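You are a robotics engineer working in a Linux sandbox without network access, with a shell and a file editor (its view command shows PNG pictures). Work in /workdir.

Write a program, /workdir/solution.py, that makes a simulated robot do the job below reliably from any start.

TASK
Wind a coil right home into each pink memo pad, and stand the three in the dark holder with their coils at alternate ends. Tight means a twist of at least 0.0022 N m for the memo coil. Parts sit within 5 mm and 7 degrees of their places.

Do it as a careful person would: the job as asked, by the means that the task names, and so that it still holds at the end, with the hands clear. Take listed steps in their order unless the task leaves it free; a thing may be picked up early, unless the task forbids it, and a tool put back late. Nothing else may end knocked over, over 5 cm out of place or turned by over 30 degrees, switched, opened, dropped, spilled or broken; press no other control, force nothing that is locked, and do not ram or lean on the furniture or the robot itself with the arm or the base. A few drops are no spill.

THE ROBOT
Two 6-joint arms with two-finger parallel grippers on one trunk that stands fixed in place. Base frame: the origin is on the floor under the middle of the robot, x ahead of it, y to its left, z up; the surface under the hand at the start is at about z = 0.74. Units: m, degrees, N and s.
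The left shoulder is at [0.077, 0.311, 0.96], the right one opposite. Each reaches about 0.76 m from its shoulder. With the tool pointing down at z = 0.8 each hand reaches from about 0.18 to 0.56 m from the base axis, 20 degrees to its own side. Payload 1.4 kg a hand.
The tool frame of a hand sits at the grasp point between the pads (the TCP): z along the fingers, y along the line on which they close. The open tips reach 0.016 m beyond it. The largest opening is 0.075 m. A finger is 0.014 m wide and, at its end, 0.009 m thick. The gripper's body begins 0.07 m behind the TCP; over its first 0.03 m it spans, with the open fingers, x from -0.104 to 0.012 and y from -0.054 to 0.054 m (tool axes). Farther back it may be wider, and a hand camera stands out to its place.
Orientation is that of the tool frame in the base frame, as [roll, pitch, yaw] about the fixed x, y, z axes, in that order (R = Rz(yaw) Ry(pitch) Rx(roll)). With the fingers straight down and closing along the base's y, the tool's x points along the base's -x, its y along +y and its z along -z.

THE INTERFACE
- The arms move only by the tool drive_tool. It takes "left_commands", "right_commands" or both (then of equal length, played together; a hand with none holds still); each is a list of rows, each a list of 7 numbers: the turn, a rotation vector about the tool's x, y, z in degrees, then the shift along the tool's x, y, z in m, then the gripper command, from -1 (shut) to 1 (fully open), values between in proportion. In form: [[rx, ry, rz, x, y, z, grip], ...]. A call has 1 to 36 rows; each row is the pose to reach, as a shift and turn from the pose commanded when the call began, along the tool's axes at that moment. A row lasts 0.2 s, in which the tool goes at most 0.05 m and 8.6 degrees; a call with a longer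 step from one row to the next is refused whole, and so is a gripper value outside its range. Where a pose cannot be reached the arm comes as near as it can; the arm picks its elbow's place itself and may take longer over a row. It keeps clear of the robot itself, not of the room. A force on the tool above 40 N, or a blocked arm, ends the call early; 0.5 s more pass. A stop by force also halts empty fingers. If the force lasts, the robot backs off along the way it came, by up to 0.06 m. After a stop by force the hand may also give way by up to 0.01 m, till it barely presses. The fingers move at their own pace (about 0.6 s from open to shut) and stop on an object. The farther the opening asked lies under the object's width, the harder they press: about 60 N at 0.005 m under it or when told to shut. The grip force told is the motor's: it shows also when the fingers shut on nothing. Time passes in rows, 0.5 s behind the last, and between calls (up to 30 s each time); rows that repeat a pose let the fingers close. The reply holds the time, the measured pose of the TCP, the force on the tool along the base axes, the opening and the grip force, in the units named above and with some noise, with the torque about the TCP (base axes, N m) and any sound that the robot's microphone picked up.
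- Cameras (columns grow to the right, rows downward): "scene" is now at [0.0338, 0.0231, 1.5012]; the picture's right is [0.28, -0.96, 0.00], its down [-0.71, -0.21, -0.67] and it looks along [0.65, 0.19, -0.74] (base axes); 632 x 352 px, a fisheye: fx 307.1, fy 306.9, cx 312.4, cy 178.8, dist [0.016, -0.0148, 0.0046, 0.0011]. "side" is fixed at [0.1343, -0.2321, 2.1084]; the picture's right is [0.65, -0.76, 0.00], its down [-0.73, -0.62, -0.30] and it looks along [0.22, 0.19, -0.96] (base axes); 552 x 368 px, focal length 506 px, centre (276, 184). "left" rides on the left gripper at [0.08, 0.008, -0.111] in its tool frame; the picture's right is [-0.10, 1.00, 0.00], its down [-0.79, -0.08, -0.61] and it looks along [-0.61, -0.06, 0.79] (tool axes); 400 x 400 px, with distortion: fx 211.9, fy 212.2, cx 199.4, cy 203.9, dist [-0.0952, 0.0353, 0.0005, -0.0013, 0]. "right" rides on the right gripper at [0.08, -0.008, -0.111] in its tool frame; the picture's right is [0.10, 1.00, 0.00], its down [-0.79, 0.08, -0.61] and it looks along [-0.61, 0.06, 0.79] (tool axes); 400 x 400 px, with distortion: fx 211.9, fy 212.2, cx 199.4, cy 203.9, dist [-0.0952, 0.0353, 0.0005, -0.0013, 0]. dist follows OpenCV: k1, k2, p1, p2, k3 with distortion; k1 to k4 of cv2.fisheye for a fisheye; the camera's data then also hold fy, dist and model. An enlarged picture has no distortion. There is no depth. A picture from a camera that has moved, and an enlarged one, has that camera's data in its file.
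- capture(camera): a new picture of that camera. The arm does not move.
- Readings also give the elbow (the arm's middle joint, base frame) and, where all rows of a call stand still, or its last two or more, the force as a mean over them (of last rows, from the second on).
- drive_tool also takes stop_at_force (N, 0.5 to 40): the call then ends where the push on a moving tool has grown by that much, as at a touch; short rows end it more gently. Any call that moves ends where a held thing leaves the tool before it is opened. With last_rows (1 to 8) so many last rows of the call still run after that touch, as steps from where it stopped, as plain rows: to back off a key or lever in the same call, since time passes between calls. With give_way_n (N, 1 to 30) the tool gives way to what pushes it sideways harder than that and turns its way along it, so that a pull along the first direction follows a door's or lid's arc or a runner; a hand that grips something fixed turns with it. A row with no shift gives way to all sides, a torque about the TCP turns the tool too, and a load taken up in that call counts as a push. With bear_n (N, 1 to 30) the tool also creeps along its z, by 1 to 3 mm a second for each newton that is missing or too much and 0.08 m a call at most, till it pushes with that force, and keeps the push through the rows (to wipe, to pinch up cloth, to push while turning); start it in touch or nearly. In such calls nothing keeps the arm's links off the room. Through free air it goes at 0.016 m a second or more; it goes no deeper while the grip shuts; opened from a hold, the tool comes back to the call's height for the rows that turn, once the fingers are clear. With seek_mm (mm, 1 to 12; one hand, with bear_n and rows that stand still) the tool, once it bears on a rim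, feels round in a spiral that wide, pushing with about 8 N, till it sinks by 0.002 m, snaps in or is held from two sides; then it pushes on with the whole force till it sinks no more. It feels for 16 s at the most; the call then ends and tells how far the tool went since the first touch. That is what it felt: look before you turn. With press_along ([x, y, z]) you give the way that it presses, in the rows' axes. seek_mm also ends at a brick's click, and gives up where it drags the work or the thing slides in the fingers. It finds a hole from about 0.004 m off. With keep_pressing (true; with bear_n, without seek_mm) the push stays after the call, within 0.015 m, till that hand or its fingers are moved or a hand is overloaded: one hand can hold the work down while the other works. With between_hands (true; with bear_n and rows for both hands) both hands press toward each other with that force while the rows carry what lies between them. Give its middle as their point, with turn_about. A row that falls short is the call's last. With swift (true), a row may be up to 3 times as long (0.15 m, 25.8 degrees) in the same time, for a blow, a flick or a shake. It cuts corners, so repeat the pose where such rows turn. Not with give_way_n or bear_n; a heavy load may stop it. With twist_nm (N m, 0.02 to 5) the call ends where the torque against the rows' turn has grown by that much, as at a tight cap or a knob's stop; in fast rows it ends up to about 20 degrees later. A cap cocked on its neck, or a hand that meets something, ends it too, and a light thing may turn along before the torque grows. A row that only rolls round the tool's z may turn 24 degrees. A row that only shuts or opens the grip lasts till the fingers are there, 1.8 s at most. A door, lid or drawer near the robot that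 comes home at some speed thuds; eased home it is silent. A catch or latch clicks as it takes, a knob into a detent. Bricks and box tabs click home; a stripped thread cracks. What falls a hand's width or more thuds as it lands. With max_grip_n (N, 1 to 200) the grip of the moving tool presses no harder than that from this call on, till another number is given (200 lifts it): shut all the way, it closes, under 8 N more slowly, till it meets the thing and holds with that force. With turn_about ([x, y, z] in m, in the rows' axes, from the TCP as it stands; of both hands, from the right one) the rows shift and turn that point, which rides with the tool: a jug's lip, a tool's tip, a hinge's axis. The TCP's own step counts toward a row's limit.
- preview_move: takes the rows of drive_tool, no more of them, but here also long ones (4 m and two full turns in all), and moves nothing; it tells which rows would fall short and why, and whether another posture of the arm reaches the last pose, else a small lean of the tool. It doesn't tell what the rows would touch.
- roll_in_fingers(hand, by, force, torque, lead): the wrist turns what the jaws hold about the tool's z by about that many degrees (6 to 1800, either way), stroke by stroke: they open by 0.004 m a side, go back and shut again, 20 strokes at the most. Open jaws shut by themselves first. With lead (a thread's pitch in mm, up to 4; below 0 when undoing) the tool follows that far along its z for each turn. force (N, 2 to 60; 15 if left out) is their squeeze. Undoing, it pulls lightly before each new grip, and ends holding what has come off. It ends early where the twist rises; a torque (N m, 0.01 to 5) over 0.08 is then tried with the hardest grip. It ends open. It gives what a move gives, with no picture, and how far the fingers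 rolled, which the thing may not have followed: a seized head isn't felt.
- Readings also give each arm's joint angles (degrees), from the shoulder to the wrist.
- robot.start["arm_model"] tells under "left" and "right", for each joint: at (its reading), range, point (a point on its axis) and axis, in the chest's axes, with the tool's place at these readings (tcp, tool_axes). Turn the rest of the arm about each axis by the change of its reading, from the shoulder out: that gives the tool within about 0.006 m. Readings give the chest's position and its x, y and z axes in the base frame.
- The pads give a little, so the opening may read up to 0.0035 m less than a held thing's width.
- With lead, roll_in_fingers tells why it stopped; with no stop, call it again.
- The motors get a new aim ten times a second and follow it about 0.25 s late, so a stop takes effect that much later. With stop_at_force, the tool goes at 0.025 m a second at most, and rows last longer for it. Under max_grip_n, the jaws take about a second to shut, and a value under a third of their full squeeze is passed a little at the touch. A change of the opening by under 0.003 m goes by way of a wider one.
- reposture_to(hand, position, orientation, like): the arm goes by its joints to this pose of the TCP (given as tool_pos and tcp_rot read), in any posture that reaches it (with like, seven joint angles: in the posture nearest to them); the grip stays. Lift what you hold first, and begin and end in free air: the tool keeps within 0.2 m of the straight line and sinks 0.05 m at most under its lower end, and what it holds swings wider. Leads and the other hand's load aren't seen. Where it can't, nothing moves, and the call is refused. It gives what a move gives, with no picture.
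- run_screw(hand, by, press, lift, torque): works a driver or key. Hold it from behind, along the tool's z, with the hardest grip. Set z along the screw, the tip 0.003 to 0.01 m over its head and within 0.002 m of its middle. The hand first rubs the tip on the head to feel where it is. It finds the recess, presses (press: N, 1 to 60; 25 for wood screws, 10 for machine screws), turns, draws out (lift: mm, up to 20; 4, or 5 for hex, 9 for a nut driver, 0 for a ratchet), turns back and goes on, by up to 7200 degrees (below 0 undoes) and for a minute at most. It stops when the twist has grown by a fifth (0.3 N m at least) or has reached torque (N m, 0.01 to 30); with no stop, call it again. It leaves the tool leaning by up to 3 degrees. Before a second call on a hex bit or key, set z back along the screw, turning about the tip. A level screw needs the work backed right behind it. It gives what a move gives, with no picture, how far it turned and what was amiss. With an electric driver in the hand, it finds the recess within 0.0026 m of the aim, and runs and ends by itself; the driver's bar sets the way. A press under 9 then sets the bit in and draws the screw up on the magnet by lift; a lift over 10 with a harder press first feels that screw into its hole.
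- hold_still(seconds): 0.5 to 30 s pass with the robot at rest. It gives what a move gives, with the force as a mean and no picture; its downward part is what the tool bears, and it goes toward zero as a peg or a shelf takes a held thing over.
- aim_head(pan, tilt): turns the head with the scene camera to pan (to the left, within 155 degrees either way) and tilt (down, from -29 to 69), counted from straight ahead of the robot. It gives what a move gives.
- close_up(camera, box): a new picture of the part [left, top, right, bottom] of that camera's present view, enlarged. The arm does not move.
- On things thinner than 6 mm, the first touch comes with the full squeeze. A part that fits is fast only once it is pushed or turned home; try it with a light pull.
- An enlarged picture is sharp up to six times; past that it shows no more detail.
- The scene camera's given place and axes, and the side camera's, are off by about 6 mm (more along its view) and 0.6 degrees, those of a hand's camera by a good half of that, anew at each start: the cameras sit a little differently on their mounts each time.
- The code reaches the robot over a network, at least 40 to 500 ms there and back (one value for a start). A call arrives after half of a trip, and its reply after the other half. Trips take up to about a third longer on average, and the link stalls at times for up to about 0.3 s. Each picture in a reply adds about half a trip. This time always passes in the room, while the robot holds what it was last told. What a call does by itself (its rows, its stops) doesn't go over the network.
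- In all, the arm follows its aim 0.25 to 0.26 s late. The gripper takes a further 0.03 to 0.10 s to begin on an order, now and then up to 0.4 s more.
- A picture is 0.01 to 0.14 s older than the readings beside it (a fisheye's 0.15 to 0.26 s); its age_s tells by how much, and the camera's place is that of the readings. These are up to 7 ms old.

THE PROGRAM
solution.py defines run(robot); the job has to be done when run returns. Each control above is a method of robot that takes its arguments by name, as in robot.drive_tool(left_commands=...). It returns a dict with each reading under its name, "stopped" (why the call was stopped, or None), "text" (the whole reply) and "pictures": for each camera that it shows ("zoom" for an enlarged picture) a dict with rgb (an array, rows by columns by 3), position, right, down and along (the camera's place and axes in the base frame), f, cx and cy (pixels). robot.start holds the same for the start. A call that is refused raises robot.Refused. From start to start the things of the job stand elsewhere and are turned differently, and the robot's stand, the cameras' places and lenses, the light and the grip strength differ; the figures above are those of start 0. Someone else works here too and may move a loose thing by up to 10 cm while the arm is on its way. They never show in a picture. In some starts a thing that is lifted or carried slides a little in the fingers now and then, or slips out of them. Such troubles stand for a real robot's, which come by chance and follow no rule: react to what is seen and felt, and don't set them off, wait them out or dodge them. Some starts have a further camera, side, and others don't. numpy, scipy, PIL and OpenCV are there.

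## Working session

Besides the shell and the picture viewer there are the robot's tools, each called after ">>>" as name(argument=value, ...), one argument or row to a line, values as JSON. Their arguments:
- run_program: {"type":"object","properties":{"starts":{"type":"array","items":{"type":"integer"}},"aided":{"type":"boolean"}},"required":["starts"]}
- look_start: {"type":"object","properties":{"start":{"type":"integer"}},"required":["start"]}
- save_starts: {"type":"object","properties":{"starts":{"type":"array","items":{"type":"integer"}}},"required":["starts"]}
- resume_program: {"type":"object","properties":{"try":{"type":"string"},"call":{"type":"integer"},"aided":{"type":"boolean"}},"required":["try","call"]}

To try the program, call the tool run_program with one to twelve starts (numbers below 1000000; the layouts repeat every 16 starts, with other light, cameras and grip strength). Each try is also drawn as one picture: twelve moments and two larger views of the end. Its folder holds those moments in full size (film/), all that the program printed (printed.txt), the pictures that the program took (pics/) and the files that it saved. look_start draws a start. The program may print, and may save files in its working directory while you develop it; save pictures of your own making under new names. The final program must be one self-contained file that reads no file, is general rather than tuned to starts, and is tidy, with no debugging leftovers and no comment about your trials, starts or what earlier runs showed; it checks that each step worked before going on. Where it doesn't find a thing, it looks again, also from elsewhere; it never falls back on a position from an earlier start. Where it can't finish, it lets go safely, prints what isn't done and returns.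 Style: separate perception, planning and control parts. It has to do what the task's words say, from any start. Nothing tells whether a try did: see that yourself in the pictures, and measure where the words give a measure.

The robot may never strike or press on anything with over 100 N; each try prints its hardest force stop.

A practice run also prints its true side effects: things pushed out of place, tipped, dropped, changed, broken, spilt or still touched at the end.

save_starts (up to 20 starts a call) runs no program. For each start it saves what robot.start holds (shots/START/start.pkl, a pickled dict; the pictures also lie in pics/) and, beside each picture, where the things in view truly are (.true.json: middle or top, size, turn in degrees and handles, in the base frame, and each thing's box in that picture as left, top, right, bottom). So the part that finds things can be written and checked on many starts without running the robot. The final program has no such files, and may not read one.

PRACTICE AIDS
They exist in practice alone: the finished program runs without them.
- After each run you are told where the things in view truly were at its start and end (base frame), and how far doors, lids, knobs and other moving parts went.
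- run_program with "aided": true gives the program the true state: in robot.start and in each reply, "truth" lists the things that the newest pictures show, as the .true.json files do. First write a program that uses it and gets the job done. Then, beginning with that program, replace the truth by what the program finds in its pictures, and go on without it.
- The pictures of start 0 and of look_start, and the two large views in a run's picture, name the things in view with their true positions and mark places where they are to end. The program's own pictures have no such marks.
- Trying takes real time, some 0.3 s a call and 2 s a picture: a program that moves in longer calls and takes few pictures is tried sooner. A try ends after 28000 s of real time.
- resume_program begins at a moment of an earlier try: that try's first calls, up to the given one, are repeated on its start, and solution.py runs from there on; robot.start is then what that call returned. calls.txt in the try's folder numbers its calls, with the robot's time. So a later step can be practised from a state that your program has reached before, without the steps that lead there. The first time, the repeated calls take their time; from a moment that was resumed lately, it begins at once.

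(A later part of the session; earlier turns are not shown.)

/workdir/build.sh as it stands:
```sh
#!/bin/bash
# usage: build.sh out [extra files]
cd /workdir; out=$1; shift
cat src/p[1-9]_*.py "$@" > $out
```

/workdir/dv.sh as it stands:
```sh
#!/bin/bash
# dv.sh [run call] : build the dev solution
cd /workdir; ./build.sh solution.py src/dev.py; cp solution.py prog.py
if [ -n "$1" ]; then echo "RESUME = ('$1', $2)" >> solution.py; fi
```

```bash
cd /workdir; cat src/p4_planning.py src/p5_control.py
```

```text
# ---------------------------------------------------------------------------
# Planning
# ---------------------------------------------------------------------------

FINGERS_DOWN = turn("y", 180)
SIDE = {"left": 1, "right": -1}


def hand_at(point, yaw, lean, roll=0.0):
    """The tool pose that pinches at a point; its fingers lean from straight down towards the yaw."""
    return upright(point, yaw) @ turn("x", roll) @ turn("y", -lean) @ FINGERS_DOWN @ shift(z=-PINCH)


def hand_terms(pose):
    """The point, yaw, lean and roll that give a tool pose."""
    yaw, roll, pitch = Rotation.from_matrix((pose @ FINGERS_DOWN)[:3, :3]).as_euler("ZXY", degrees=True)
    return np.r_[carry(pose, (0, 0, PINCH)), yaw, -pitch, roll]


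def glide(start, goal, step, degrees=7.5):
    """Evenly spaced poses after start up to goal. The yaw never goes round behind the hand."""
    first, last = hand_terms(start), hand_terms(goal)
    swing = abs(last - first)[3:]
    way = np.linalg.norm((last - first)[:3])
    count = int(np.ceil(max(1, way / step, np.hypot(swing[0] + swing[2], swing[1]) / degrees)))
    return [hand_at(terms[:3], *terms[3:]) for terms in np.linspace(first, last, count + 1)[1:]]


def raised(pose, height):
    return shift(z=height) @ pose


class Planner:
    """Chooses hand poses that the arms can reach."""

    SPARE = 4.0
    LONGEST_ELBOW = np.radians(150)

    def __init__(self, world):
        self.world = world

    def joints_for(self, hand, pose):
        """The joint readings at which the tool is truly at a pose, or None if there are none."""
        chain, errors = self.world.chains[hand], self.world.joint_errors(hand)
        seed = chain.home.copy()
        offset, home = pose[:2, 3] - chain.points[0, :2], chain.points[3, :2] - chain.points[0, :2]
        swing = np.arctan2(offset[1], offset[0]) - np.arctan2(home[1], home[0])
        seed[0] += swing * chain.axes[0, 2]
        seed[5] += (np.radians(hand_terms(pose)[3] - hand_terms(chain.home_tool)[3]) - swing) * chain.axes[5, 2]
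        joints = chain.solve(pose, seed)
        return None if joints is None else joints - errors

    def reaches(self, hand, *poses):
        for pose in poses:
            joints = self.joints_for(hand, pose)
            if (joints is None or self.world.chains[hand].margin(joints) < self.SPARE
                    or joints[2] > self.LONGEST_ELBOW):
                return False
        return True

    def command(self, hand, pose):
        """The pose to ask for, in the robot's own readings, so that the tool truly gets to a pose."""
        joints = self.joints_for(hand, pose)
        if joints is None:
            raise Trouble(f"the {hand} hand cannot reach {np.round(pose[:3, 3], 3)}")
        return self.world.chains[hand].tool(joints)

    def parking(self, hand):
        return hand_at((0.27, SIDE[hand] * 0.46, 0.97), 0, 0)

    def view_of(self, hand, point, yaw, lean, distance):
        """A pose from which the hand's camera sees a point, or None."""
        for slant in range(lean, 46, 10):
            pose = hand_at(point, yaw, slant) @ shift(z=-distance)
            if self.reaches(hand, pose):
                return pose
        return None

    def strokes(self, hand, thread):
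        """Lean, first yaw and last yaw of the longest winding stroke about a pad's thread."""
        ends = [carry(thread, (0, 0, height)) for height in (PAD_HEIGHT + 14 * MM, PAD_HEIGHT + COIL_LENGTH)]
        options = []
        for lean in (15, 20, 25, 30):
            first = None
            for yaw in range(90, -131, -10):
                if not self.reaches(hand, *(hand_at(point, yaw, lean) for point in ends)):
                    first = None
                    continue
                first = yaw if first is None else first
                options.append((min(first - yaw, 200) - 4 * lean, -abs(first + yaw + 40), lean, first, yaw))
        if not options or max(options)[3] - max(options)[4] < 60:
            raise Trouble("a pad is out of reach for winding")
        return max(options)[2:]

    def coil_grip(self, hand, coil, lean):
        """The tool pose at which to take a standing coil."""
        point = carry(coil, (0, 0, COIL_LENGTH - 15 * MM))
        for slant, yaw in product((lean, lean + 5), (20, -20, 0, -45, 45, -70)):
            grip = hand_at(point, yaw, slant)
            if self.reaches(hand, grip, raised(grip, 85 * MM)):
                return grip
        raise Trouble("a coil is out of reach")

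    def pad_grip(self, hand, pad, place):
        """A grip across a pad's faces, in the pad's frame, that serves both where it is and at a place."""
        for lean, yaw in product((10, 15, 20, 25), (0, 180)):
            grip = hand_at((0, 0, PAD_HEIGHT - 15 * MM), yaw, lean)
            if self.reaches(hand, *(raised(pose @ grip, height) for pose in (pad, place) for height in (0, 55 * MM))):
                return grip
        return None

    def passing_place(self, pad, slot):
        """Where on the cloth the left hand can stand a pad for the right hand to take on to a slot."""
        rack, table = self.world.pose("rack"), self.world.pose("table")[2, 3]
        for y, yaw in product((0.02, 0.06, -0.02, 0.1), (-80, -100, -60, -40, -20, 0)):
            place = upright((rack[0, 3] - 0.165, y, table), yaw)
            if self.pad_grip("left", pad, place) is not None and self.pad_grip("right", place, slot) is not None:
                return place
        raise Trouble("there is no place to pass a pad from hand to hand")


# ---------------------------------------------------------------------------
# Control
# ---------------------------------------------------------------------------

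FULL_GAP = 75 * MM
BRISK, GENTLE, CREEPING = 30 * MM, 12 * MM, 3 * MM


class Arm:
    """Drives one arm to true poses; the planner turns those into the robot's own."""

    def __init__(self, robot, hand, world, planner):
        self.robot, self.hand, self.world, self.planner = robot, hand, world, planner
        self.aim = world.arms[hand].tool
        self.grip = 2 * min(world.arms[hand].gap, FULL_GAP) / FULL_GAP - 1

    @property
    def pose(self):
        return self.world.pose(self.hand)

    @property
    def gap(self):
        return self.world.arms[self.hand].gap

    def _drive(self, aims, **options):
        """Play poses as rows; returns why the robot stopped early, or None."""
        for first in range(0, len(aims), 36):
            batch = aims[first:first + 36]
            steps = [inverse(self.aim) @ aim for aim in batch]
            rows = [[*Rotation.from_matrix(step[:3, :3]).as_rotvec(degrees=True).tolist(),
                     *step[:3, 3].tolist(), float(self.grip)] for step in steps]
            reply = self.robot.drive_tool(**{f"{self.hand}_commands": rows}, **options)
            self.world.note(reply)
            self.aim, reading = batch[-1], self.world.arms[self.hand].tool
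            distance, angle = apart(self.aim, reading)
            LOG("      drive", self.hand, len(rows), STEP(reading, self.aim), reply[f"{self.hand}_ft_force"], self.gap, reply["stopped"] or "")
            if reply["stopped"] or distance > 12 * MM or angle > 5:
                self.aim = reading
                return reply["stopped"] or "it fell short"
        return None

    def follow(self, poses, rest=1, **options):
        """Go through true poses; returns why the arm stopped early, or None."""
        aims = [self.aim]
        for pose in poses:
            aims += glide(aims[-1], self.planner.command(self.hand, pose), 45 * MM, 8.2)
        return self._drive(aims[1:] + aims[-1:] * rest, **options)

    def route(self, goals, step):
        """The poses along straight legs from the present aim through some goals."""
        poses = [self.pose @ inverse(self.world.arms[self.hand].tool) @ self.aim]
        for goal in goals:
            poses += glide(poses[-1], goal, step)
        return poses[1:]

    def go(self, *goals, step=BRISK, **options):
        stopped = self.follow(self.route(goals, step), **options)
        if stopped:
            raise Trouble(f"the {self.hand} arm was stopped: {stopped}")

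    def settle(self, goal, tolerance, about=None):
        """Lead the aim on until the readings agree with a pose nearby.

        The tolerance holds at the origin and along the axes of a pose that rides with the tool.
        """
        lever = np.eye(4) if about is None else inverse(goal) @ about
        wanted = self.planner.command(self.hand, goal) @ lever
        for _ in range(10):
            miss = difference(inverse(self.world.arms[self.hand].tool @ lever) @ wanted, np.eye(4))
            LOG("      settle", np.degrees(miss[:3]), miss[3:] * 1e3)
            if (abs(miss) < tolerance).all():
                return
            aim = self.aim @ lever @ nudge(0.7 * miss * (abs(miss) > tolerance / 2)) @ inverse(lever)
            self._drive(glide(self.aim, aim, GENTLE) + [aim])

    def lower(self, depth, **options):
        """Straight down from the present aim, keeping the lead that the aim has been given."""
        lead = difference(self.aim, self.planner.command(self.hand, self.pose))
        count = int(np.ceil(abs(depth) / (CREEPING / 1.5)))
        aims = [displaced(self.planner.command(self.hand, raised(self.pose, -part)), lead)
                for part in np.linspace(0, depth, count + 1)[1:]]
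        return self._drive(aims + aims[-1:], **options)

    def open(self, gap):
        self.grip = 2 * gap / FULL_GAP - 1
        self._drive([self.aim] * 2)

    def shut(self, force):
        self.grip = -1.0
        self._drive([self.aim] * 2, max_grip_n=force)
```

```bash
cd /workdir; cat src/p6_job.py src/dev.py rp.py
```

```text
# ---------------------------------------------------------------------------
# The job
# ---------------------------------------------------------------------------

COIL_FORCE, PAD_FORCE = 8, 20
COIL_GAP, PAD_GAP = 28 * MM, 22 * MM
CLEAR_HEIGHT = 0.14
NEAR_ENOUGH = spread(0.8, 0.8 * MM)
OVER_SLOT = spread((0.6, 0.6, 0.2), (0.8 * MM, 0.25 * MM, 1.2 * MM))


class Job:
    def __init__(self, robot):
        self.robot = robot
        self.world = World(robot.start)
        self.eyes = Eyes(robot, self.world)
        self.planner = Planner(self.world)
        self.arms = {hand: Arm(robot, hand, self.world, self.planner) for hand in HANDS}

    def travel(self, arm, goal):
        """Take an empty hand over the top of everything to a pose."""
        level = self.world.pose("table")[2, 3] + CLEAR_HEIGHT
        rise, drop = (raised(pose, max(0.0, level - pose[2, 3])) for pose in (arm.pose, goal))
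        arm.go(rise, drop, goal)

    def park(self, arm):
        self.travel(arm, self.planner.parking(arm.hand))

    def find_fixtures(self):
        for arm in self.arms.values():
            self.park(arm)
        for pan, pitch in ((0, 55), (20, 50), (-20, 50), (0, 42), (0, 66)):
            self.world.note(self.robot.aim_head(pan=pan, tilt=pitch))
            self.world.note(self.robot.hold_still(seconds=0.5))
            if self.eyes.survey():
                return
        raise Trouble("the rack, the holder and the coils' board were not all found")

    def calibrate(self, arm, fixture):
        """Look at a fixture from several sides, to learn how the arm and its camera are off."""
        seen = 0
        for yaw, lean, distance in ((0, 15, 0.17), (40, 25, 0.13), (-45, 15, 0.14), (-90, 25, 0.12), (-20, 35, 0.13),
                                    (20, 15, 0.2), (-60, 25, 0.19), (0, 35, 0.18), (-30, 5, 0.15)):
            pose = self.planner.view_of(arm.hand, self.world.pose(fixture)[:3, 3], yaw * SIDE[arm.hand], lean, distance)
            if pose is not None:
                self.travel(arm, pose)
                seen += self.world.observe(self.eyes.capture(arm.hand), search=0.06 if seen else 0.15)
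            if seen == 5:
                return
        if seen < 3:
            raise Trouble(f"the {arm.hand} hand's camera did not find the {fixture}")

    # -- winding -------------------------------------------------------------

    def look_at(self, arm, *names):
        return self.eyes.look(arm.hand, np.vstack([self.eyes.around(name) for name in names]))

    def take_coil(self, arm, coil, lean):
        grip = self.planner.coil_grip(arm.hand, self.world.pose(coil), lean)
        arm.open(35 * MM)
        self.travel(arm, raised(grip, 30 * MM))
        if not self.eyes.see_coil(self.look_at(arm, coil), coil):
            raise Trouble(f"{coil} is not on its peg")
        grip = self.planner.coil_grip(arm.hand, self.world.pose(coil), lean)
        arm.go(grip, step=GENTLE / 2)
        arm.settle(grip, NEAR_ENOUGH)
        arm.shut(COIL_FORCE)
        if abs(arm.gap - 2 * COIL_RADIUS - WIRE) > 3 * MM:
            raise Trouble(f"{coil} is not between the fingers")
        self.world.put(coil, arm.hand)
        arm.go(raised(grip, 35 * MM), step=GENTLE / 2)
        arm.go(raised(grip, 85 * MM), step=GENTLE)

    def look_at_thread(self, arm, coil, pad):
        sight = self.eyes.look(arm.hand, np.vstack([self.eyes.around(coil), carry(self.world.pose(pad), [
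            (-PAD_LENGTH / 2, 0, PAD_HEIGHT / 2), (0, 0, PAD_HEIGHT)])]))
        if not self.eyes.see_pad(sight, pad):
            raise Trouble(f"{pad} is not in its slot")
        seen = self.eyes.see_coil(sight, coil)
        if seen is None:
            raise Trouble(f"{coil} is not where it should be")
        LOG("   coil on thread", STEP(inverse(self.world.pose(pad) @ THREAD) @ self.world.pose(coil), np.eye(4)))
        return seen

    def start_coil(self, arm, coil, pad, strokes):
        lean, first, last = strokes
        yaw = min(first, hand_terms(arm.pose)[3] + 20)

        def over_thread(height):
            held = inverse(self.world.pose(coil)) @ arm.pose
            point = carry(self.world.pose(pad) @ THREAD, (0, 0, PAD_HEIGHT)) + (0, 0, height)
            return upright(point, yaw - hand_terms(held)[3]) @ held

        arm.go(over_thread(27 * MM), over_thread(10 * MM), step=GENTLE)
        self.look_at_thread(arm, coil, pad)
        self.world.centre_on(arm.hand, carry(self.world.pose(coil), (0, 0, COIL_LENGTH - 15 * MM)))
        arm.go(over_thread(3 * MM), step=CREEPING)
        for _ in range(4):
            arm.settle(over_thread(3 * MM), spread(0.8, (0.5 * MM, 0.5 * MM, 1.2 * MM)), self.world.pose(coil))
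            self.look_at_thread(arm, coil, pad)
            miss = (self.world.pose(coil) - self.world.pose(pad) @ THREAD @ shift(z=PAD_HEIGHT))[:2, 3]
            if np.linalg.norm(miss) < 1.0 * MM:
                break
        seated = over_thread(COIL_SEATED - PAD_HEIGHT)
        arm.go(seated, step=CREEPING / 2)
        axis = upright(over_thread(0)[:3, 3] * 0 + self.world.pose(coil)[:3, 3])
        arm.follow([axis @ screwed(-angle) @ inverse(axis) @ seated for angle in np.linspace(0, yaw - last, int((yaw - last) / 7.5) + 2)[1:]])
        self.look_at_thread(arm, coil, pad)
        self.world.put(coil, pad)
        if self.turns_left(coil, pad) > (COIL_SEATED - COIL_HOME - 1.2 * MM) / COIL_PITCH:
            raise Trouble(f"{coil} did not enter {pad}")

    def turns_left(self, coil, pad):
        return ((inverse(self.world.pose(pad)) @ self.world.pose(coil))[2, 3] - COIL_HOME) / COIL_PITCH

    def stroke(self, arm, coil, pad, strokes, degrees):
        """Take a new grip on the coil, turn it clockwise and let go."""
        lean, _, last = strokes
        room = self.turns_left(coil, pad) * COIL_PITCH
        height = max(COIL_HOME + room + COIL_LENGTH - 15 * MM, PAD_HEIGHT + 15 * MM + degrees / 360 * COIL_PITCH * 0)
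        point = carry(self.world.pose(pad) @ THREAD, (0, 0, height))
        arm.go(hand_at(point, last + degrees, lean))
        arm.shut(COIL_FORCE)
        if abs(arm.gap - 2 * COIL_RADIUS - WIRE) > 3 * MM:
            raise Trouble(f"{coil} is not between the fingers")
        angles = np.linspace(0, degrees, int(degrees / 7.5) + 2)[1:]
        drops = np.minimum(angles / 360 * COIL_PITCH, max(room, 0.0))
        stopped = arm.follow([hand_at(point - (0, 0, drop), last + degrees - angle, lean) for angle, drop in zip(angles, drops)])
        arm.open(COIL_GAP)
        self.world.put(coil, pad, self.world.pose(coil) @ screwed(-drops[-1] / COIL_PITCH * 360))

    def wind(self, arm, coil, pad, strokes):
        span = strokes[1] - strokes[2]
        arm.open(COIL_GAP)
        for count in range(40):
            left = self.turns_left(coil, pad) * 360
            self.stroke(arm, coil, pad, strokes, span)
            if count % 3 == 0 or left < span:
                self.look_at_thread(arm, coil, pad)
            if left < 45:
                break
        height = (inverse(self.world.pose(pad)) @ self.world.pose(coil))
        self.world.things[coil] = (pad, THREAD @ upright((0, 0, height[2, 3]), heading(height)))
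        arm.go(raised(arm.pose, 30 * MM), step=GENTLE)

    def bind(self, coil, pad):
        arm = self.arms["left"]
        strokes = self.planner.strokes(arm.hand, self.world.pose(pad) @ THREAD)
        LOG("bind", coil, pad, strokes)
        self.take_coil(arm, coil, strokes[0])
        self.start_coil(arm, coil, pad, strokes)
        self.wind(arm, coil, pad, strokes)

    # -- standing the pads in the holder -------------------------------------

    def see_bound_pad(self, arm, pad):
        coil = next(name for name in self.world.things if self.world.bearer(name) == pad)
        return self.eyes.see_pad(self.look_at(arm, pad, coil), pad, coil)

    def take_pad(self, arm, pad, place):
        grip = self.planner.pad_grip(arm.hand, self.world.pose(pad), place)
        LOG("take", pad, arm.hand, hand_terms(grip))
        arm.open(PAD_GAP + 6 * MM)
        self.travel(arm, raised(self.world.pose(pad) @ grip, 55 * MM))
        if not self.see_bound_pad(arm, pad):
            raise Trouble(f"{pad} is not where it stood")
        goal = self.world.pose(pad) @ grip
        arm.go(raised(goal, 30 * MM), goal, step=GENTLE / 2)
        arm.settle(goal, NEAR_ENOUGH)
        arm.shut(PAD_FORCE)
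        if abs(arm.gap - PAD_THICKNESS) > 3 * MM:
            raise Trouble(f"{pad} is not between the fingers")
        self.world.put(pad, arm.hand)
        arm.go(raised(goal, 30 * MM), step=GENTLE / 2)

    def holding(self, arm, pad, pose):
        """The tool pose that has the held pad at a pose."""
        return pose @ inverse(self.world.pose(pad)) @ arm.pose

    def see_held_pad(self, arm, pad):
        if not self.see_bound_pad(arm, pad):
            raise Trouble(f"{pad} is not in the hand")

    def carry_pad(self, arm, pad, place):
        """Carry low, and round the front of the fixtures."""
        level = self.world.pose("rack")[2, 3] + WALL_HEIGHT + 10 * MM
        front = self.world.pose("rack")[0, 3] - 0.14
        legs = []
        for pose in (self.world.pose(pad), place):
            legs.append(upright((min(pose[0, 3], front), pose[1, 3], level), heading(pose)))
        legs.append(raised(place, level - place[2, 3]))
        arm.go(*(self.holding(arm, pad, pose) for pose in legs), step=20 * MM)

    def let_go_of_pad(self, arm, pad, bearer):
        self.world.put(pad, bearer)
        arm.open(PAD_GAP)
        arm.go(raised(arm.pose, 55 * MM), step=GENTLE / 2)

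    def stand_on_cloth(self, arm, pad, place):
        self.carry_pad(arm, pad, place)
        arm.go(self.holding(arm, pad, raised(place, 6 * MM)), step=GENTLE / 2)
        self.see_held_pad(arm, pad)
        arm.settle(self.holding(arm, pad, raised(place, 4 * MM)), NEAR_ENOUGH)
        arm.go(self.holding(arm, pad, raised(place, -1.5 * MM)), step=CREEPING / 2)
        self.let_go_of_pad(arm, pad, "table")
        if not self.see_bound_pad(arm, pad):
            raise Trouble(f"{pad} does not stand on the cloth")

    def stand_in_holder(self, arm, pad, slot):
        def place(height):
            return self.world.pose("holder") @ slot @ shift(x=-1.2 * MM, z=height)

        self.carry_pad(arm, pad, place(0))
        self.see_held_pad(arm, pad)
        self.world.centre_on(arm.hand, carry(self.world.pose(pad), (0, 0, PAD_HEIGHT - 15 * MM)))
        arm.go(self.holding(arm, pad, place(WALL_HEIGHT + 3 * MM)), step=CREEPING)
        for _ in range(5):
            arm.settle(self.holding(arm, pad, place(WALL_HEIGHT + 3 * MM)), OVER_SLOT, place(WALL_HEIGHT + 3 * MM))
            self.see_held_pad(arm, pad)
            ends = carry(inverse(place(0)) @ self.world.pose(pad), [(-28 * MM, 0, 0), (PAD_LENGTH / 2, 0, 0)])
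            LOG("   ends", ends * 1e3)
            if abs(ends[:, 1]).max() < 0.4 * MM and abs(ends[1, 0] - PAD_LENGTH / 2) < 1 * MM:
                break
        for height in (WALL_HEIGHT - 4 * MM, -1 * MM):
            drop = place(height)[2, 3] - self.world.pose(pad)[2, 3]
            arm.lower(-drop)
            self.see_held_pad(arm, pad)
            LOG("   in slot", STEP(self.world.pose(pad), place(0)))
        self.let_go_of_pad(arm, pad, "holder")
        self.see_bound_pad(arm, pad)
        LOG("   in slot", STEP(self.world.pose(pad), place(0)))

    def move_pad(self, pad, slot):
        left, right = self.arms["left"], self.arms["right"]
        goal = self.world.pose("holder") @ slot
        if self.planner.pad_grip("right", self.world.pose(pad), goal) is None:
            place = self.planner.passing_place(self.world.pose(pad), goal)
            LOG("passing", place[:3, 3], heading(place))
            self.park(right)
            self.take_pad(left, pad, place)
            self.stand_on_cloth(left, pad, place)
        self.park(left)
        self.take_pad(right, pad, goal)
        self.stand_in_holder(right, pad, slot)

    def run(self):
        left, right = self.arms["left"], self.arms["right"]
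        self.find_fixtures()
        self.calibrate(right, "holder")
        self.park(right)
        self.calibrate(left, "rack")
        for number in (1, 2, 3):
            self.bind(f"coil {number}", f"pad {number}")
        for number, slot in enumerate(HOLDER_SLOTS, 1):
            self.move_pad(f"pad {number}", slot)
        self.park(right)


def run(robot):
    Job(robot).run()

# ---- development wrapper ----
import pickle as _pk, time as _time, traceback as _tb, os as _os
np.set_printoptions(precision=2, suppress=True, linewidth=200)
def LOG(*a): print(*a, flush=True)
def STEP(a, b):
    d = difference(a, b)
    return "deg %s mm %s" % (np.degrees(d[:3]), d[3:] * 1e3)
def _pack(r):
    r = dict(r)
    if r.get("pictures"):
        r["pictures"] = {k: {**p, "rgb": cv2.imencode(".png", p["rgb"])[1].tobytes()} for k, p in r["pictures"].items()}
    return r
def _unpack(r):
    r = dict(r)
    if r.get("pictures"):
        r["pictures"] = {k: {**p, "rgb": cv2.imdecode(np.frombuffer(p["rgb"], np.uint8), 1)} for k, p in r["pictures"].items()}
    return r
class EndOfTape(BaseException): pass
class Proxy:
    def __init__(s, robot, tape=None, n=0):
        s._r = robot; s._tape = tape; s._n = n; s._out = []
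        s.Refused = robot.Refused if robot else type("Refused", (Exception,), {})
        s.start = _unpack(tape[0][2]) if tape else robot.start
        s._out.append(("start", {}, _pack(s.start))); s._truth = {}
    def __getattr__(s, name):
        def call(**kw):
            i = len(s._out)
            if i <= s._n and i < len(s._tape):
                if s._tape[i][0] != name and name == "drive_tool":
                    print("      (replay: extra drive)"); return _unpack([c for c in s._out if c[0] in ("drive_tool", "start")][-1][2])
                while s._tape[i][0] != name:
                    print("      (replay: skipped %d %s)" % (i, s._tape[i][0])); s._out.append(s._tape[i]); i += 1
                    if i >= len(s._tape): raise EndOfTape()
                r = _unpack(s._tape[i][2]); s._out.append(s._tape[i])
            elif s._r is None: raise EndOfTape()
            else:
                r = getattr(s._r, name)(**kw); s._out.append((name, kw, _pack(r)))
            if name in ("capture", "close_up"):
                print("      #%d %s %s" % (i, name, kw))
                if name == "close_up" and "truth" in r:
                    print("        truth", "; ".join("%s %s y%s t%s f%s" % (t["name"][-4:], t["centre"], t["yaw"], t["tilt"], t["foot_top_z"][0]) for t in r["truth"] if "leaflet" not in t["name"]))
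            for k in r:
                if "sound" in k: print("      #%d SOUND" % i, r[k])
            return r
        return call
_run = run
def run(robot):
    tape = _pk.load(open("/workdir/runs/%s/tape.pkl" % RESUME[0], "rb")) if RESUME else None
    p = Proxy(robot, tape, RESUME[1] if RESUME else 0)
    t0 = _time.time()
    try: _run(p)
    except Exception: print(_tb.format_exc())
    finally:
        _pk.dump(p._out, open("tape.pkl", "wb")); print("calls", len(p._out), "real %.0f s" % (_time.time() - t0))
RESUME = None
"""offline replay of a run's tape through the present program"""
import sys,pickle,io,contextlib
import prog
from prog import *
from PIL import Image
def tape(run): return pickle.load(open(f'/workdir/runs/{run}/tape.pkl','rb'))
def pic(t,i):
    r=prog._unpack(t[i][2]); return list(r['pictures'].values())[0]
def sheet(t,idx,out='/tmp/m1.png',cols=4,size=500):
    ims=[]
    for i in idx:
        im=pic(t,i)['rgb']; h,w=im.shape[:2]; s=size/max(h,w)
        a=np.zeros((size,size,3),np.uint8); b=cv2.resize(im,(int(w*s),int(h*s)),interpolation=cv2.INTER_CUBIC); a[:b.shape[0],:b.shape[1]]=b
        cv2.putText(a,str(i),(5,18),0,.6,(255,255,0),2); ims.append(a)
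    while len(ims)%cols: ims.append(ims[0]*0)
    Image.fromarray(np.vstack([np.hstack(ims[k:k+cols]) for k in range(0,len(ims),cols)])).save(out)
def replay(run,n=10**6,quiet=False):
    t=tape(run); p=Proxy(None,t,n); j=Job(p)
    try:
        with contextlib.redirect_stdout(io.StringIO() if quiet else sys.stdout): j.run()
    except EndOfTape: pass
    return j
if __name__=='__main__':
    t=tape(sys.argv[1])
    if len(sys.argv)>2: sheet(t,[int(a) for a in sys.argv[2:]])
    else: print([(i,c[0][:3]) for i,c in enumerate(t) if c[0] in('capture','close_up')])
```

```bash
cd /workdir; sed -n 295,341p src/p2_perception.py; ls runs; tail -n 90 runs/017_start10/printed.txt
```

```text
        """Look across the helix, where it does not cross itself, for the middle of the wire."""
        turns = np.arange(0.1, COIL_TURNS - 0.1, 1 / self.STEPS)
        points = carry(pose, helix(turns))
        tangents = carry(pose, helix(turns + 1e-3)) - points
        pixels, normals, _ = self.view.across(points, tangents / np.linalg.norm(tangents, axis=1)[:, None])
        keep = self._plain(points) & ~self._crossings(pixels, turns).any(axis=1)
        pixels, normals = pixels[keep], normals[keep]
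        steps = np.linspace(-1, 1, 21) * reach * self.width / 4
        profile = sample(self.dark, pixels[:, None] + steps[:, None] * normals[:, None])
        rows, best = np.arange(len(profile)), profile[:, 1:-1].argmax(axis=1) + 1
        left, peak, right = (profile[rows, best + k] for k in (-1, 0, 1))
        good = (peak > 0.4) & (peak >= left) & (peak >= right)
        offset = steps[best] + (steps[1] - steps[0]) * (right - left) / np.maximum(4 * peak - 2 * (left + right), 1e-6)
        found = pixels + offset[:, None] * normals
        return Marks(self.view, "coil", helix(turns[keep][good]), normals[good], found[good], len(good))

    def best_ends(self, pose):
        """Screw the pose along its helix until the ends match; also tells how plainly they do."""
        spare, length = 3 * self.STEPS, COIL_TURNS * self.STEPS
        turns = np.arange(-spare, length + spare) / self.STEPS
        points = carry(pose, helix(turns))
        pixels, outward = self.view.pixels(points), abs(turns - COIL_TURNS / 2)
        covered = (self._crossings(pixels, turns) & (outward < outward[:, None])).any(axis=1)
        evidence = np.clip((sample(self.dark, pixels) - 0.4) / 0.25, -1, 1) * (self._plain(points) & ~covered)
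        score = np.convolve(evidence, np.ones(length), "valid")
        degrees = np.arange(-spare, spare + 1) * 360 / self.STEPS
        best = (score - abs(degrees) / 90).argmax()
        return pose @ screwed(degrees[best]), score[best] - score[abs(degrees - degrees[best]) >= 50].max()


Coil = namedtuple("Coil", "pose marks ends_seen")


def fit_coil(view, scene, guesses, reach=4.5 * MM):
    """A coil's pose in the camera's frame, or None if the picture shows none near a guess."""
    middle = shift(z=COIL_LENGTH / 2)
    image = WireImage(view, scene, (guesses[0] @ middle)[2, 3])
    pose = max((image.best_shift(guess, reach) for guess in guesses), key=lambda pair: pair[0])[1]
    for reaches in ((4, 4, 3), (3, 2)):
        def poses_of(values, pivot=pose @ middle):
            return {"coil": pivot @ nudge(values) @ inverse(middle)}

        fit = adjust(lambda values, span: [image.find_wire(poses_of(values)["coil"], span)], poses_of,
                     np.zeros(6), np.diag(spread((4, 4, 0.5), 3 * MM) ** -2), np.zeros(6), reaches)
        pose, plainness = image.best_ends(poses_of(fit.values)["coil"])
    LOG("   coil", fit.agreeing, fit.sought, round(plainness, 1))
    return Coil(pose, fit.agreeing, plainness > 1.0) if fit.agreeing > max(25, 0.6 * fit.sought) else None
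002_start1
003_start0
004_start0
005_start10
006_start10
006_start3
007_start10
008_start10
009_start10
010_start10
011_start10
012_start10
013_start10
014_start10
015_start10
016_start10
017_start0
017_start10
   pad 70 151
   see pad 1 deg [0.   1.9  0.41] mm [-2.49 -0.01  0.14]
   ends [[-30.73  -0.34  23.56]
 [ 42.23   0.25  21.21]]
      settle [ 0.02 -1.85 -0.48] [2.78 0.16 0.29]
      drive right 2 deg [-0.02  0.33  0.2 ] mm [-0.52  0.72 -0.79] [0.5, 1.1, -0.2] 0.0068 
      settle [-0.27 -0.95 -0.5 ] [ 1.51 -1.    1.44]
      drive right 2 deg [-0.01  0.3   0.13] mm [-0.81  0.31 -0.78] [0.4, 0.4, -0.2] 0.0068 
      settle [-0.28 -0.26 -0.08] [0.73 0.12 0.43]
      #349 capture {'camera': 'right'}
      #350 close_up {'camera': 'right', 'box': [117, 66, 302, 251]}
        truth  pad [0.465, -0.155, 0.802] y-1.0 t2 f0.772;  pad [0.466, 0.18, 0.781] y-1.0 t0 f0.752;  pad [0.466, 0.235, 0.781] y-1.0 t0 f0.752; coil [0.421, -0.155, 0.813] y-70.0 t2 f0.774; coil [0.422, 0.181, 0.792] y-70.0 t0 f0.754; coil [0.422, 0.236, 0.792] y-70.0 t0 f0.754
   observe right 231 263 deg [-0.    0.07 -0.07] mm [ 0.2  -0.5  -0.27]
   coil 50 51 0.0
   pad 70 151
   see pad 1 deg [-0.1   1.15  0.1 ] mm [-0.32  0.01 -0.61]
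   ends [[-28.98  -1.1   22.56]
 [ 43.99  -0.98  20.77]]
      settle [-0.12 -1.42 -0.11] [0.96 1.02 1.06]
      drive right 2 deg [ 0.17  0.19 -0.07] mm [-0.54 -0.03 -1.19] [1.3, 0.3, -0.2] 0.0068 
      settle [-0.29 -0.35  0.22] [-0.08  0.61  0.91]
      drive right 2 deg [ 0.27  0.23 -0.11] mm [-0.15  0.23 -0.82] [1.1, 0.3, -0.6] 0.0068 
      settle [-0.39 -0.14  0.11] [-0.42 -0.16 -0.11]
      #353 capture {'camera': 'right'}
      #354 close_up {'camera': 'right', 'box': [115, 66, 299, 250]}
        truth  pad [0.466, -0.155, 0.804] y-1.0 t3 f0.772;  pad [0.466, 0.18, 0.781] y-1.0 t0 f0.752;  pad [0.466, 0.235, 0.781] y-1.0 t0 f0.752; coil [0.422, -0.154, 0.813] y-71.0 t3 f0.775; coil [0.422, 0.181, 0.792] y-70.0 t0 f0.754; coil [0.422, 0.236, 0.792] y-70.0 t0 f0.754
   observe right 230 279 deg [-0.01  0.02 -0.12] mm [ 0.53 -1.07  0.03]
   coil 40 43 0.0
   pad 62 149
   see pad 1 deg [-0.07 -1.86 -0.15] mm [ 0.26 -0.29  1.01]
   ends [[-27.11  -0.84  23.28]
 [ 45.86  -1.22  25.48]]
      settle [-0.26  1.72  0.32] [-0.96  0.96 -0.87]
      drive right 2 deg [ 0.17 -0.08 -0.04] mm [ 0.45 -0.53  0.92] [-0.1, 0.1, -0.1] 0.0068 
      settle [-0.23  0.86  0.04] [-1.34  1.2  -2.21]
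      drive right 2 deg [ 0.07 -0.28  0.16] mm [ 0.36 -0.34 -0.02] [0.1, -0.1, -0.2] 0.0068 
      settle [-0.13  0.46 -0.14] [-0.49  0.25  0.27]
      #357 capture {'camera': 'right'}
      #358 close_up {'camera': 'right', 'box': [114, 66, 300, 252]}
        truth  pad [0.466, -0.154, 0.802] y-1.0 t2 f0.772;  pad [0.466, 0.18, 0.781] y-1.0 t0 f0.752;  pad [0.466, 0.235, 0.781] y-1.0 t0 f0.752; coil [0.422, -0.154, 0.813] y-70.0 t2 f0.774; coil [0.422, 0.181, 0.792] y-70.0 t0 f0.754; coil [0.422, 0.236, 0.792] y-70.0 t0 f0.754
   observe right 246 270 deg [ 0.01 -0.04 -0.13] mm [ 0.52 -0.69  0.11]
   coil 50 54 0.0
   pad 71 150
   see pad 1 deg [0.09 0.5  0.01] mm [-0.26  0.13  0.24]
   ends [[-27.62  -0.3   23.02]
 [ 45.38  -0.14  22.97]]
      drive right 5 deg [-0.02 -0.17  0.14] mm [ 0.24 -0.25  2.3 ] [0.0, 0.1, 2.9] 0.0068 
      #360 capture {'camera': 'right'}
      #361 close_up {'camera': 'right', 'box': [115, 67, 301, 252]}
        truth  pad [0.466, -0.154, 0.798] y-1.0 t2 f0.768;  pad [0.466, 0.18, 0.781] y-1.0 t0 f0.752;  pad [0.466, 0.235, 0.781] y-1.0 t0 f0.752; coil [0.422, -0.154, 0.808] y-70.0 t2 f0.77; coil [0.422, 0.181, 0.792] y-70.0 t0 f0.754; coil [0.422, 0.236, 0.792] y-70.0 t0 f0.754
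   observe right 221 248 deg [ 0.03 -0.07 -0.08] mm [ 0.48 -0.67  0.36]
   coil 45 49 0.0
   pad 66 150
   see pad 1 deg [ 0.01 -0.07  0.1 ] mm [ 0.3   0.06 -0.61]
   in slot deg [ 0.16 -0.04  0.23] mm [ 0.73 -0.15 17.81]
      drive right 11 deg [-0.29  1.03  0.19] mm [-5.59 -1.66  9.54] [-3.8, -1.5, 19.1] 0.0068 
      #363 capture {'camera': 'right'}
      #364 close_up {'camera': 'right', 'box': [115, 67, 300, 252]}
        truth  pad [0.463, -0.154, 0.789] y-1.0 t12 f0.752;  pad [0.466, 0.18, 0.781] y-1.0 t0 f0.752;  pad [0.466, 0.235, 0.781] y-1.0 t0 f0.752; coil [0.417, -0.154, 0.792] y-70.0 t12 f0.753; coil [0.422, 0.181, 0.792] y-70.0 t0 f0.754; coil [0.422, 0.236, 0.792] y-70.0 t0 f0.754
   observe right 205 231 deg [ 0.17 -0.18  0.14] mm [-0.13  0.09  1.6 ]
   coil 3 31 -3.0
   pad 48 144
   see pad 1 deg [  0.53 -11.2   -0.83] mm [ 4.13  0.52 -2.08]
   in slot deg [  0.48 -10.18  -0.25] mm [-1.93  0.36  5.9 ]
      drive right 2 deg [-0.29  0.93  0.19] mm [-5.39 -1.36 12.24] [-1.1, -0.5, 0.2] 0.0218 
      drive right 11 deg [ 0.28 -0.91 -0.25] mm [  5.02   0.97 -13.91] [0.4, 0.0, -0.4] 0.0218 
Traceback (most recent call last):
  File "solution.py", line 1412, in run
    try: _run(p)
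         ~~~~^^^
  File "solution.py", line 1360, in run
    Job(robot).run()
    ~~~~~~~~~~~~~~^^
  File "solution.py", line 1355, in run
    self.move_pad(f"pad {number}", slot)
    ~~~~~~~~~~~~~^^^^^^^^^^^^^^^^^^^^^^^
  File "solution.py", line 1344, in move_pad
    self.stand_in_holder(right, pad, slot)
    ~~~~~~~~~~~~~~~~~~~~^^^^^^^^^^^^^^^^^^
  File "solution.py", line 1329, in stand_in_holder
    self.let_go_of_pad(arm, pad, "holder")
    ~~~~~~~~~~~~~~~~~~^^^^^^^^^^^^^^^^^^^^
  File "solution.py", line 1297, in let_go_of_pad
    arm.go(raised(arm.pose, 55 * MM), step=GENTLE / 2)
    ~~~~~~^^^^^^^^^^^^^^^^^^^^^^^^^^^^^^^^^^^^^^^^^^^^
  File "solution.py", line 1067, in go
    raise Trouble(f"the {self.hand} arm was stopped: {stopped}")
<run_path>.Trouble: the right arm was stopped: it fell short

calls 367 real 534 s
```

View /workdir/start0/pics/000_scene.png

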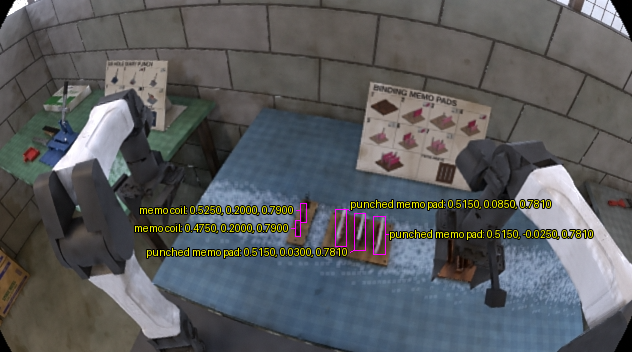

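```bash
cd /workdir; ./dv.sh; python3 rp.py 017_start10 349 350 358 361 363 364 357 360; ls runs/017_start10; sed -n '/take pad 1 right/,$p' runs/017_start10/printed.txt | cut -c1-220 | head -90
```

```text
calls.txt
film
film.png
pics
printed.txt
solution.py
tape.pkl
take pad 1 right [ 0.    0.    0.04 -0.   10.    0.  ]
      drive right 2 deg [-0.09 -0.09  0.12] mm [-0.63  0.04  0.07] [-0.5, 1.0, -0.4] 0.0289 
      drive right 21 deg [0.08 0.19 0.19] mm [-0.49  0.42  1.61] [-0.7, -1.2, 0.8] 0.0289 
      #334 capture {'camera': 'right'}
      #335 close_up {'camera': 'right', 'box': [133, 51, 284, 201]}
        truth  pad [0.3, 0.017, 0.769] y-60.0 t0 f0.74;  pad [0.466, 0.18, 0.781] y-1.0 t0 f0.752;  pad [0.466, 0.235, 0.781] y-1.0 t0 f0.752; coil [0.278, 0.055, 0.78] y-130.0 t0 f0.742; coil [0.422, 0.181, 0.792] y-70.
   observe right 100 111 deg [-0.04 -0.06  0.04] mm [-0.2   0.05 -0.89]
   coil 67 69 0.0
   pad 91 195
   see pad 1 deg [0.39 0.19 0.2 ] mm [-0.55  0.43  0.47]
      drive right 11 deg [ 0.06 -0.22 -0.08] mm [0.52 0.22 0.35] [0.2, 0.4, 0.7] 0.0289 
      settle [ 0.2   0.05 -0.12] [ 0.13 -0.55  0.34]
      drive right 2 deg [ 0.02 -0.13  0.  ] mm [0.32 0.72 0.05] [-0.9, -1.0, 1.3] 0.0068 
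      drive right 7 deg [-0.03 -0.04  0.08] mm [-0.81 -0.49 -0.95] [0.1, 0.7, -0.3] 0.0068 
      drive right 19 deg [-0.29 -0.19 -0.32] mm [-0.25 -0.07  1.77] [-0.3, -1.1, -0.5] 0.0068 
      #340 capture {'camera': 'right'}
      #341 close_up {'camera': 'right', 'box': [116, 70, 299, 252]}
        truth  pad [0.463, -0.154, 0.813] y0.0 t0 f0.784;  pad [0.466, 0.18, 0.781] y-1.0 t0 f0.752;  pad [0.466, 0.235, 0.781] y-1.0 t0 f0.752; coil [0.419, -0.153, 0.824] y-70.0 t0 f0.786; coil [0.422, 0.181, 0.792] y-
   observe right 244 275 deg [-0.    0.05  0.05] mm [-0.33 -0.05  0.04]
   coil 57 57 0.0
   pad 57 143
   see pad 1 deg [-0.42 -0.36  0.2 ] mm [-0.17  0.1   0.79]
   centre_on right [-0.23]
      drive right 4 deg [-0.37 -0.06 -0.24] mm [-0.03 -0.11  1.21] [-1.0, 0.0, 0.7] 0.0068 
      settle [0.36 0.06 0.25] [-0.01  0.47 -1.2 ]
      drive right 2 deg [-0.23 -0.07 -0.15] mm [-0.11  0.5   0.95] [0.0, 0.6, 0.0] 0.0068 
      settle [-0.03  0.07 -0.02] [ 0.08 -0.61 -0.12]
      drive right 2 deg [-0.23 -0.07 -0.15] mm [-0.2   0.43  0.44] [0.2, -0.3, -0.4] 0.0068 
      settle [-0.03  0.07 -0.02] [ 0.16 -0.12  0.39]
      #345 capture {'camera': 'right'}
      #346 close_up {'camera': 'right', 'box': [119, 70, 303, 253]}
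        truth  pad [0.464, -0.154, 0.802] y0.0 t0 f0.773;  pad [0.466, 0.18, 0.781] y-1.0 t0 f0.752;  pad [0.466, 0.235, 0.781] y-1.0 t0 f0.752; coil [0.42, -0.154, 0.814] y-70.0 t0 f0.776; coil [0.422, 0.181, 0.792] y-7
   observe right 231 266 deg [0.07 0.04 0.08] mm [-0.11  0.11 -0.13]
   coil 48 52 0.0
   pad 70 151
   see pad 1 deg [0.   1.9  0.41] mm [-2.49 -0.01  0.14]
   ends [[-30.73  -0.34  23.56]
 [ 42.23   0.25  21.21]]
      settle [ 0.02 -1.85 -0.48] [2.78 0.16 0.29]
      drive right 2 deg [-0.02  0.33  0.2 ] mm [-0.52  0.72 -0.79] [0.5, 1.1, -0.2] 0.0068 
      settle [-0.27 -0.95 -0.5 ] [ 1.51 -1.    1.44]
      drive right 2 deg [-0.01  0.3   0.13] mm [-0.81  0.31 -0.78] [0.4, 0.4, -0.2] 0.0068 
      settle [-0.28 -0.26 -0.08] [0.73 0.12 0.43]
      #349 capture {'camera': 'right'}
      #350 close_up {'camera': 'right', 'box': [117, 66, 302, 251]}
        truth  pad [0.465, -0.155, 0.802] y-1.0 t2 f0.772;  pad [0.466, 0.18, 0.781] y-1.0 t0 f0.752;  pad [0.466, 0.235, 0.781] y-1.0 t0 f0.752; coil [0.421, -0.155, 0.813] y-70.0 t2 f0.774; coil [0.422, 0.181, 0.792] y
   observe right 231 263 deg [-0.    0.07 -0.07] mm [ 0.2  -0.5  -0.27]
   coil 50 51 0.0
   pad 70 151
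   see pad 1 deg [-0.1   1.15  0.1 ] mm [-0.32  0.01 -0.61]
   ends [[-28.98  -1.1   22.56]
 [ 43.99  -0.98  20.77]]
      settle [-0.12 -1.42 -0.11] [0.96 1.02 1.06]
      drive right 2 deg [ 0.17  0.19 -0.07] mm [-0.54 -0.03 -1.19] [1.3, 0.3, -0.2] 0.0068 
      settle [-0.29 -0.35  0.22] [-0.08  0.61  0.91]
      drive right 2 deg [ 0.27  0.23 -0.11] mm [-0.15  0.23 -0.82] [1.1, 0.3, -0.6] 0.0068 
      settle [-0.39 -0.14  0.11] [-0.42 -0.16 -0.11]
      #353 capture {'camera': 'right'}
      #354 close_up {'camera': 'right', 'box': [115, 66, 299, 250]}
        truth  pad [0.466, -0.155, 0.804] y-1.0 t3 f0.772;  pad [0.466, 0.18, 0.781] y-1.0 t0 f0.752;  pad [0.466, 0.235, 0.781] y-1.0 t0 f0.752; coil [0.422, -0.154, 0.813] y-71.0 t3 f0.775; coil [0.422, 0.181, 0.792] y
   observe right 230 279 deg [-0.01  0.02 -0.12] mm [ 0.53 -1.07  0.03]
   coil 40 43 0.0
   pad 62 149
   see pad 1 deg [-0.07 -1.86 -0.15] mm [ 0.26 -0.29  1.01]
   ends [[-27.11  -0.84  23.28]
 [ 45.86  -1.22  25.48]]
      settle [-0.26  1.72  0.32] [-0.96  0.96 -0.87]
      drive right 2 deg [ 0.17 -0.08 -0.04] mm [ 0.45 -0.53  0.92] [-0.1, 0.1, -0.1] 0.0068 
      settle [-0.23  0.86  0.04] [-1.34  1.2  -2.21]
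      drive right 2 deg [ 0.07 -0.28  0.16] mm [ 0.36 -0.34 -0.02] [0.1, -0.1, -0.2] 0.0068 
      settle [-0.13  0.46 -0.14] [-0.49  0.25  0.27]
      #357 capture {'camera': 'right'}
      #358 close_up {'camera': 'right', 'box': [114, 66, 300, 252]}
        truth  pad [0.466, -0.154, 0.802] y-1.0 t2 f0.772;  pad [0.466, 0.18, 0.781] y-1.0 t0 f0.752;  pad [0.466, 0.235, 0.781] y-1.0 t0 f0.752; coil [0.422, -0.154, 0.813] y-70.0 t2 f0.774; coil [0.422, 0.181, 0.792] y
   observe right 246 270 deg [ 0.01 -0.04 -0.13] mm [ 0.52 -0.69  0.11]
   coil 50 54 0.0
   pad 71 150
   see pad 1 deg [0.09 0.5  0.01] mm [-0.26  0.13  0.24]
   ends [[-27.62  -0.3   23.02]
 [ 45.38  -0.14  22.97]]
      drive right 5 deg [-0.02 -0.17  0.14] mm [ 0.24 -0.25  2.3 ] [0.0, 0.1, 2.9] 0.0068 
      #360 capture {'camera': 'right'}
      #361 close_up {'camera': 'right', 'box': [115, 67, 301, 252]}
        truth  pad [0.466, -0.154, 0.798] y-1.0 t2 f0.768;  pad [0.466, 0.18, 0.781] y-1.0 t0 f0.752;  pad [0.466, 0.235, 0.781] y-1.0 t0 f0.752; coil [0.422, -0.154, 0.808] y-70.0 t2 f0.77; coil [0.422, 0.181, 0.792] y-
   observe right 221 248 deg [ 0.03 -0.07 -0.08] mm [ 0.48 -0.67  0.36]
   coil 45 49 0.0
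   pad 66 150
   see pad 1 deg [ 0.01 -0.07  0.1 ] mm [ 0.3   0.06 -0.61]
   in slot deg [ 0.16 -0.04  0.23] mm [ 0.73 -0.15 17.81]
      drive right 11 deg [-0.29  1.03  0.19] mm [-5.59 -1.66  9.54] [-3.8, -1.5, 19.1] 0.0068 
```

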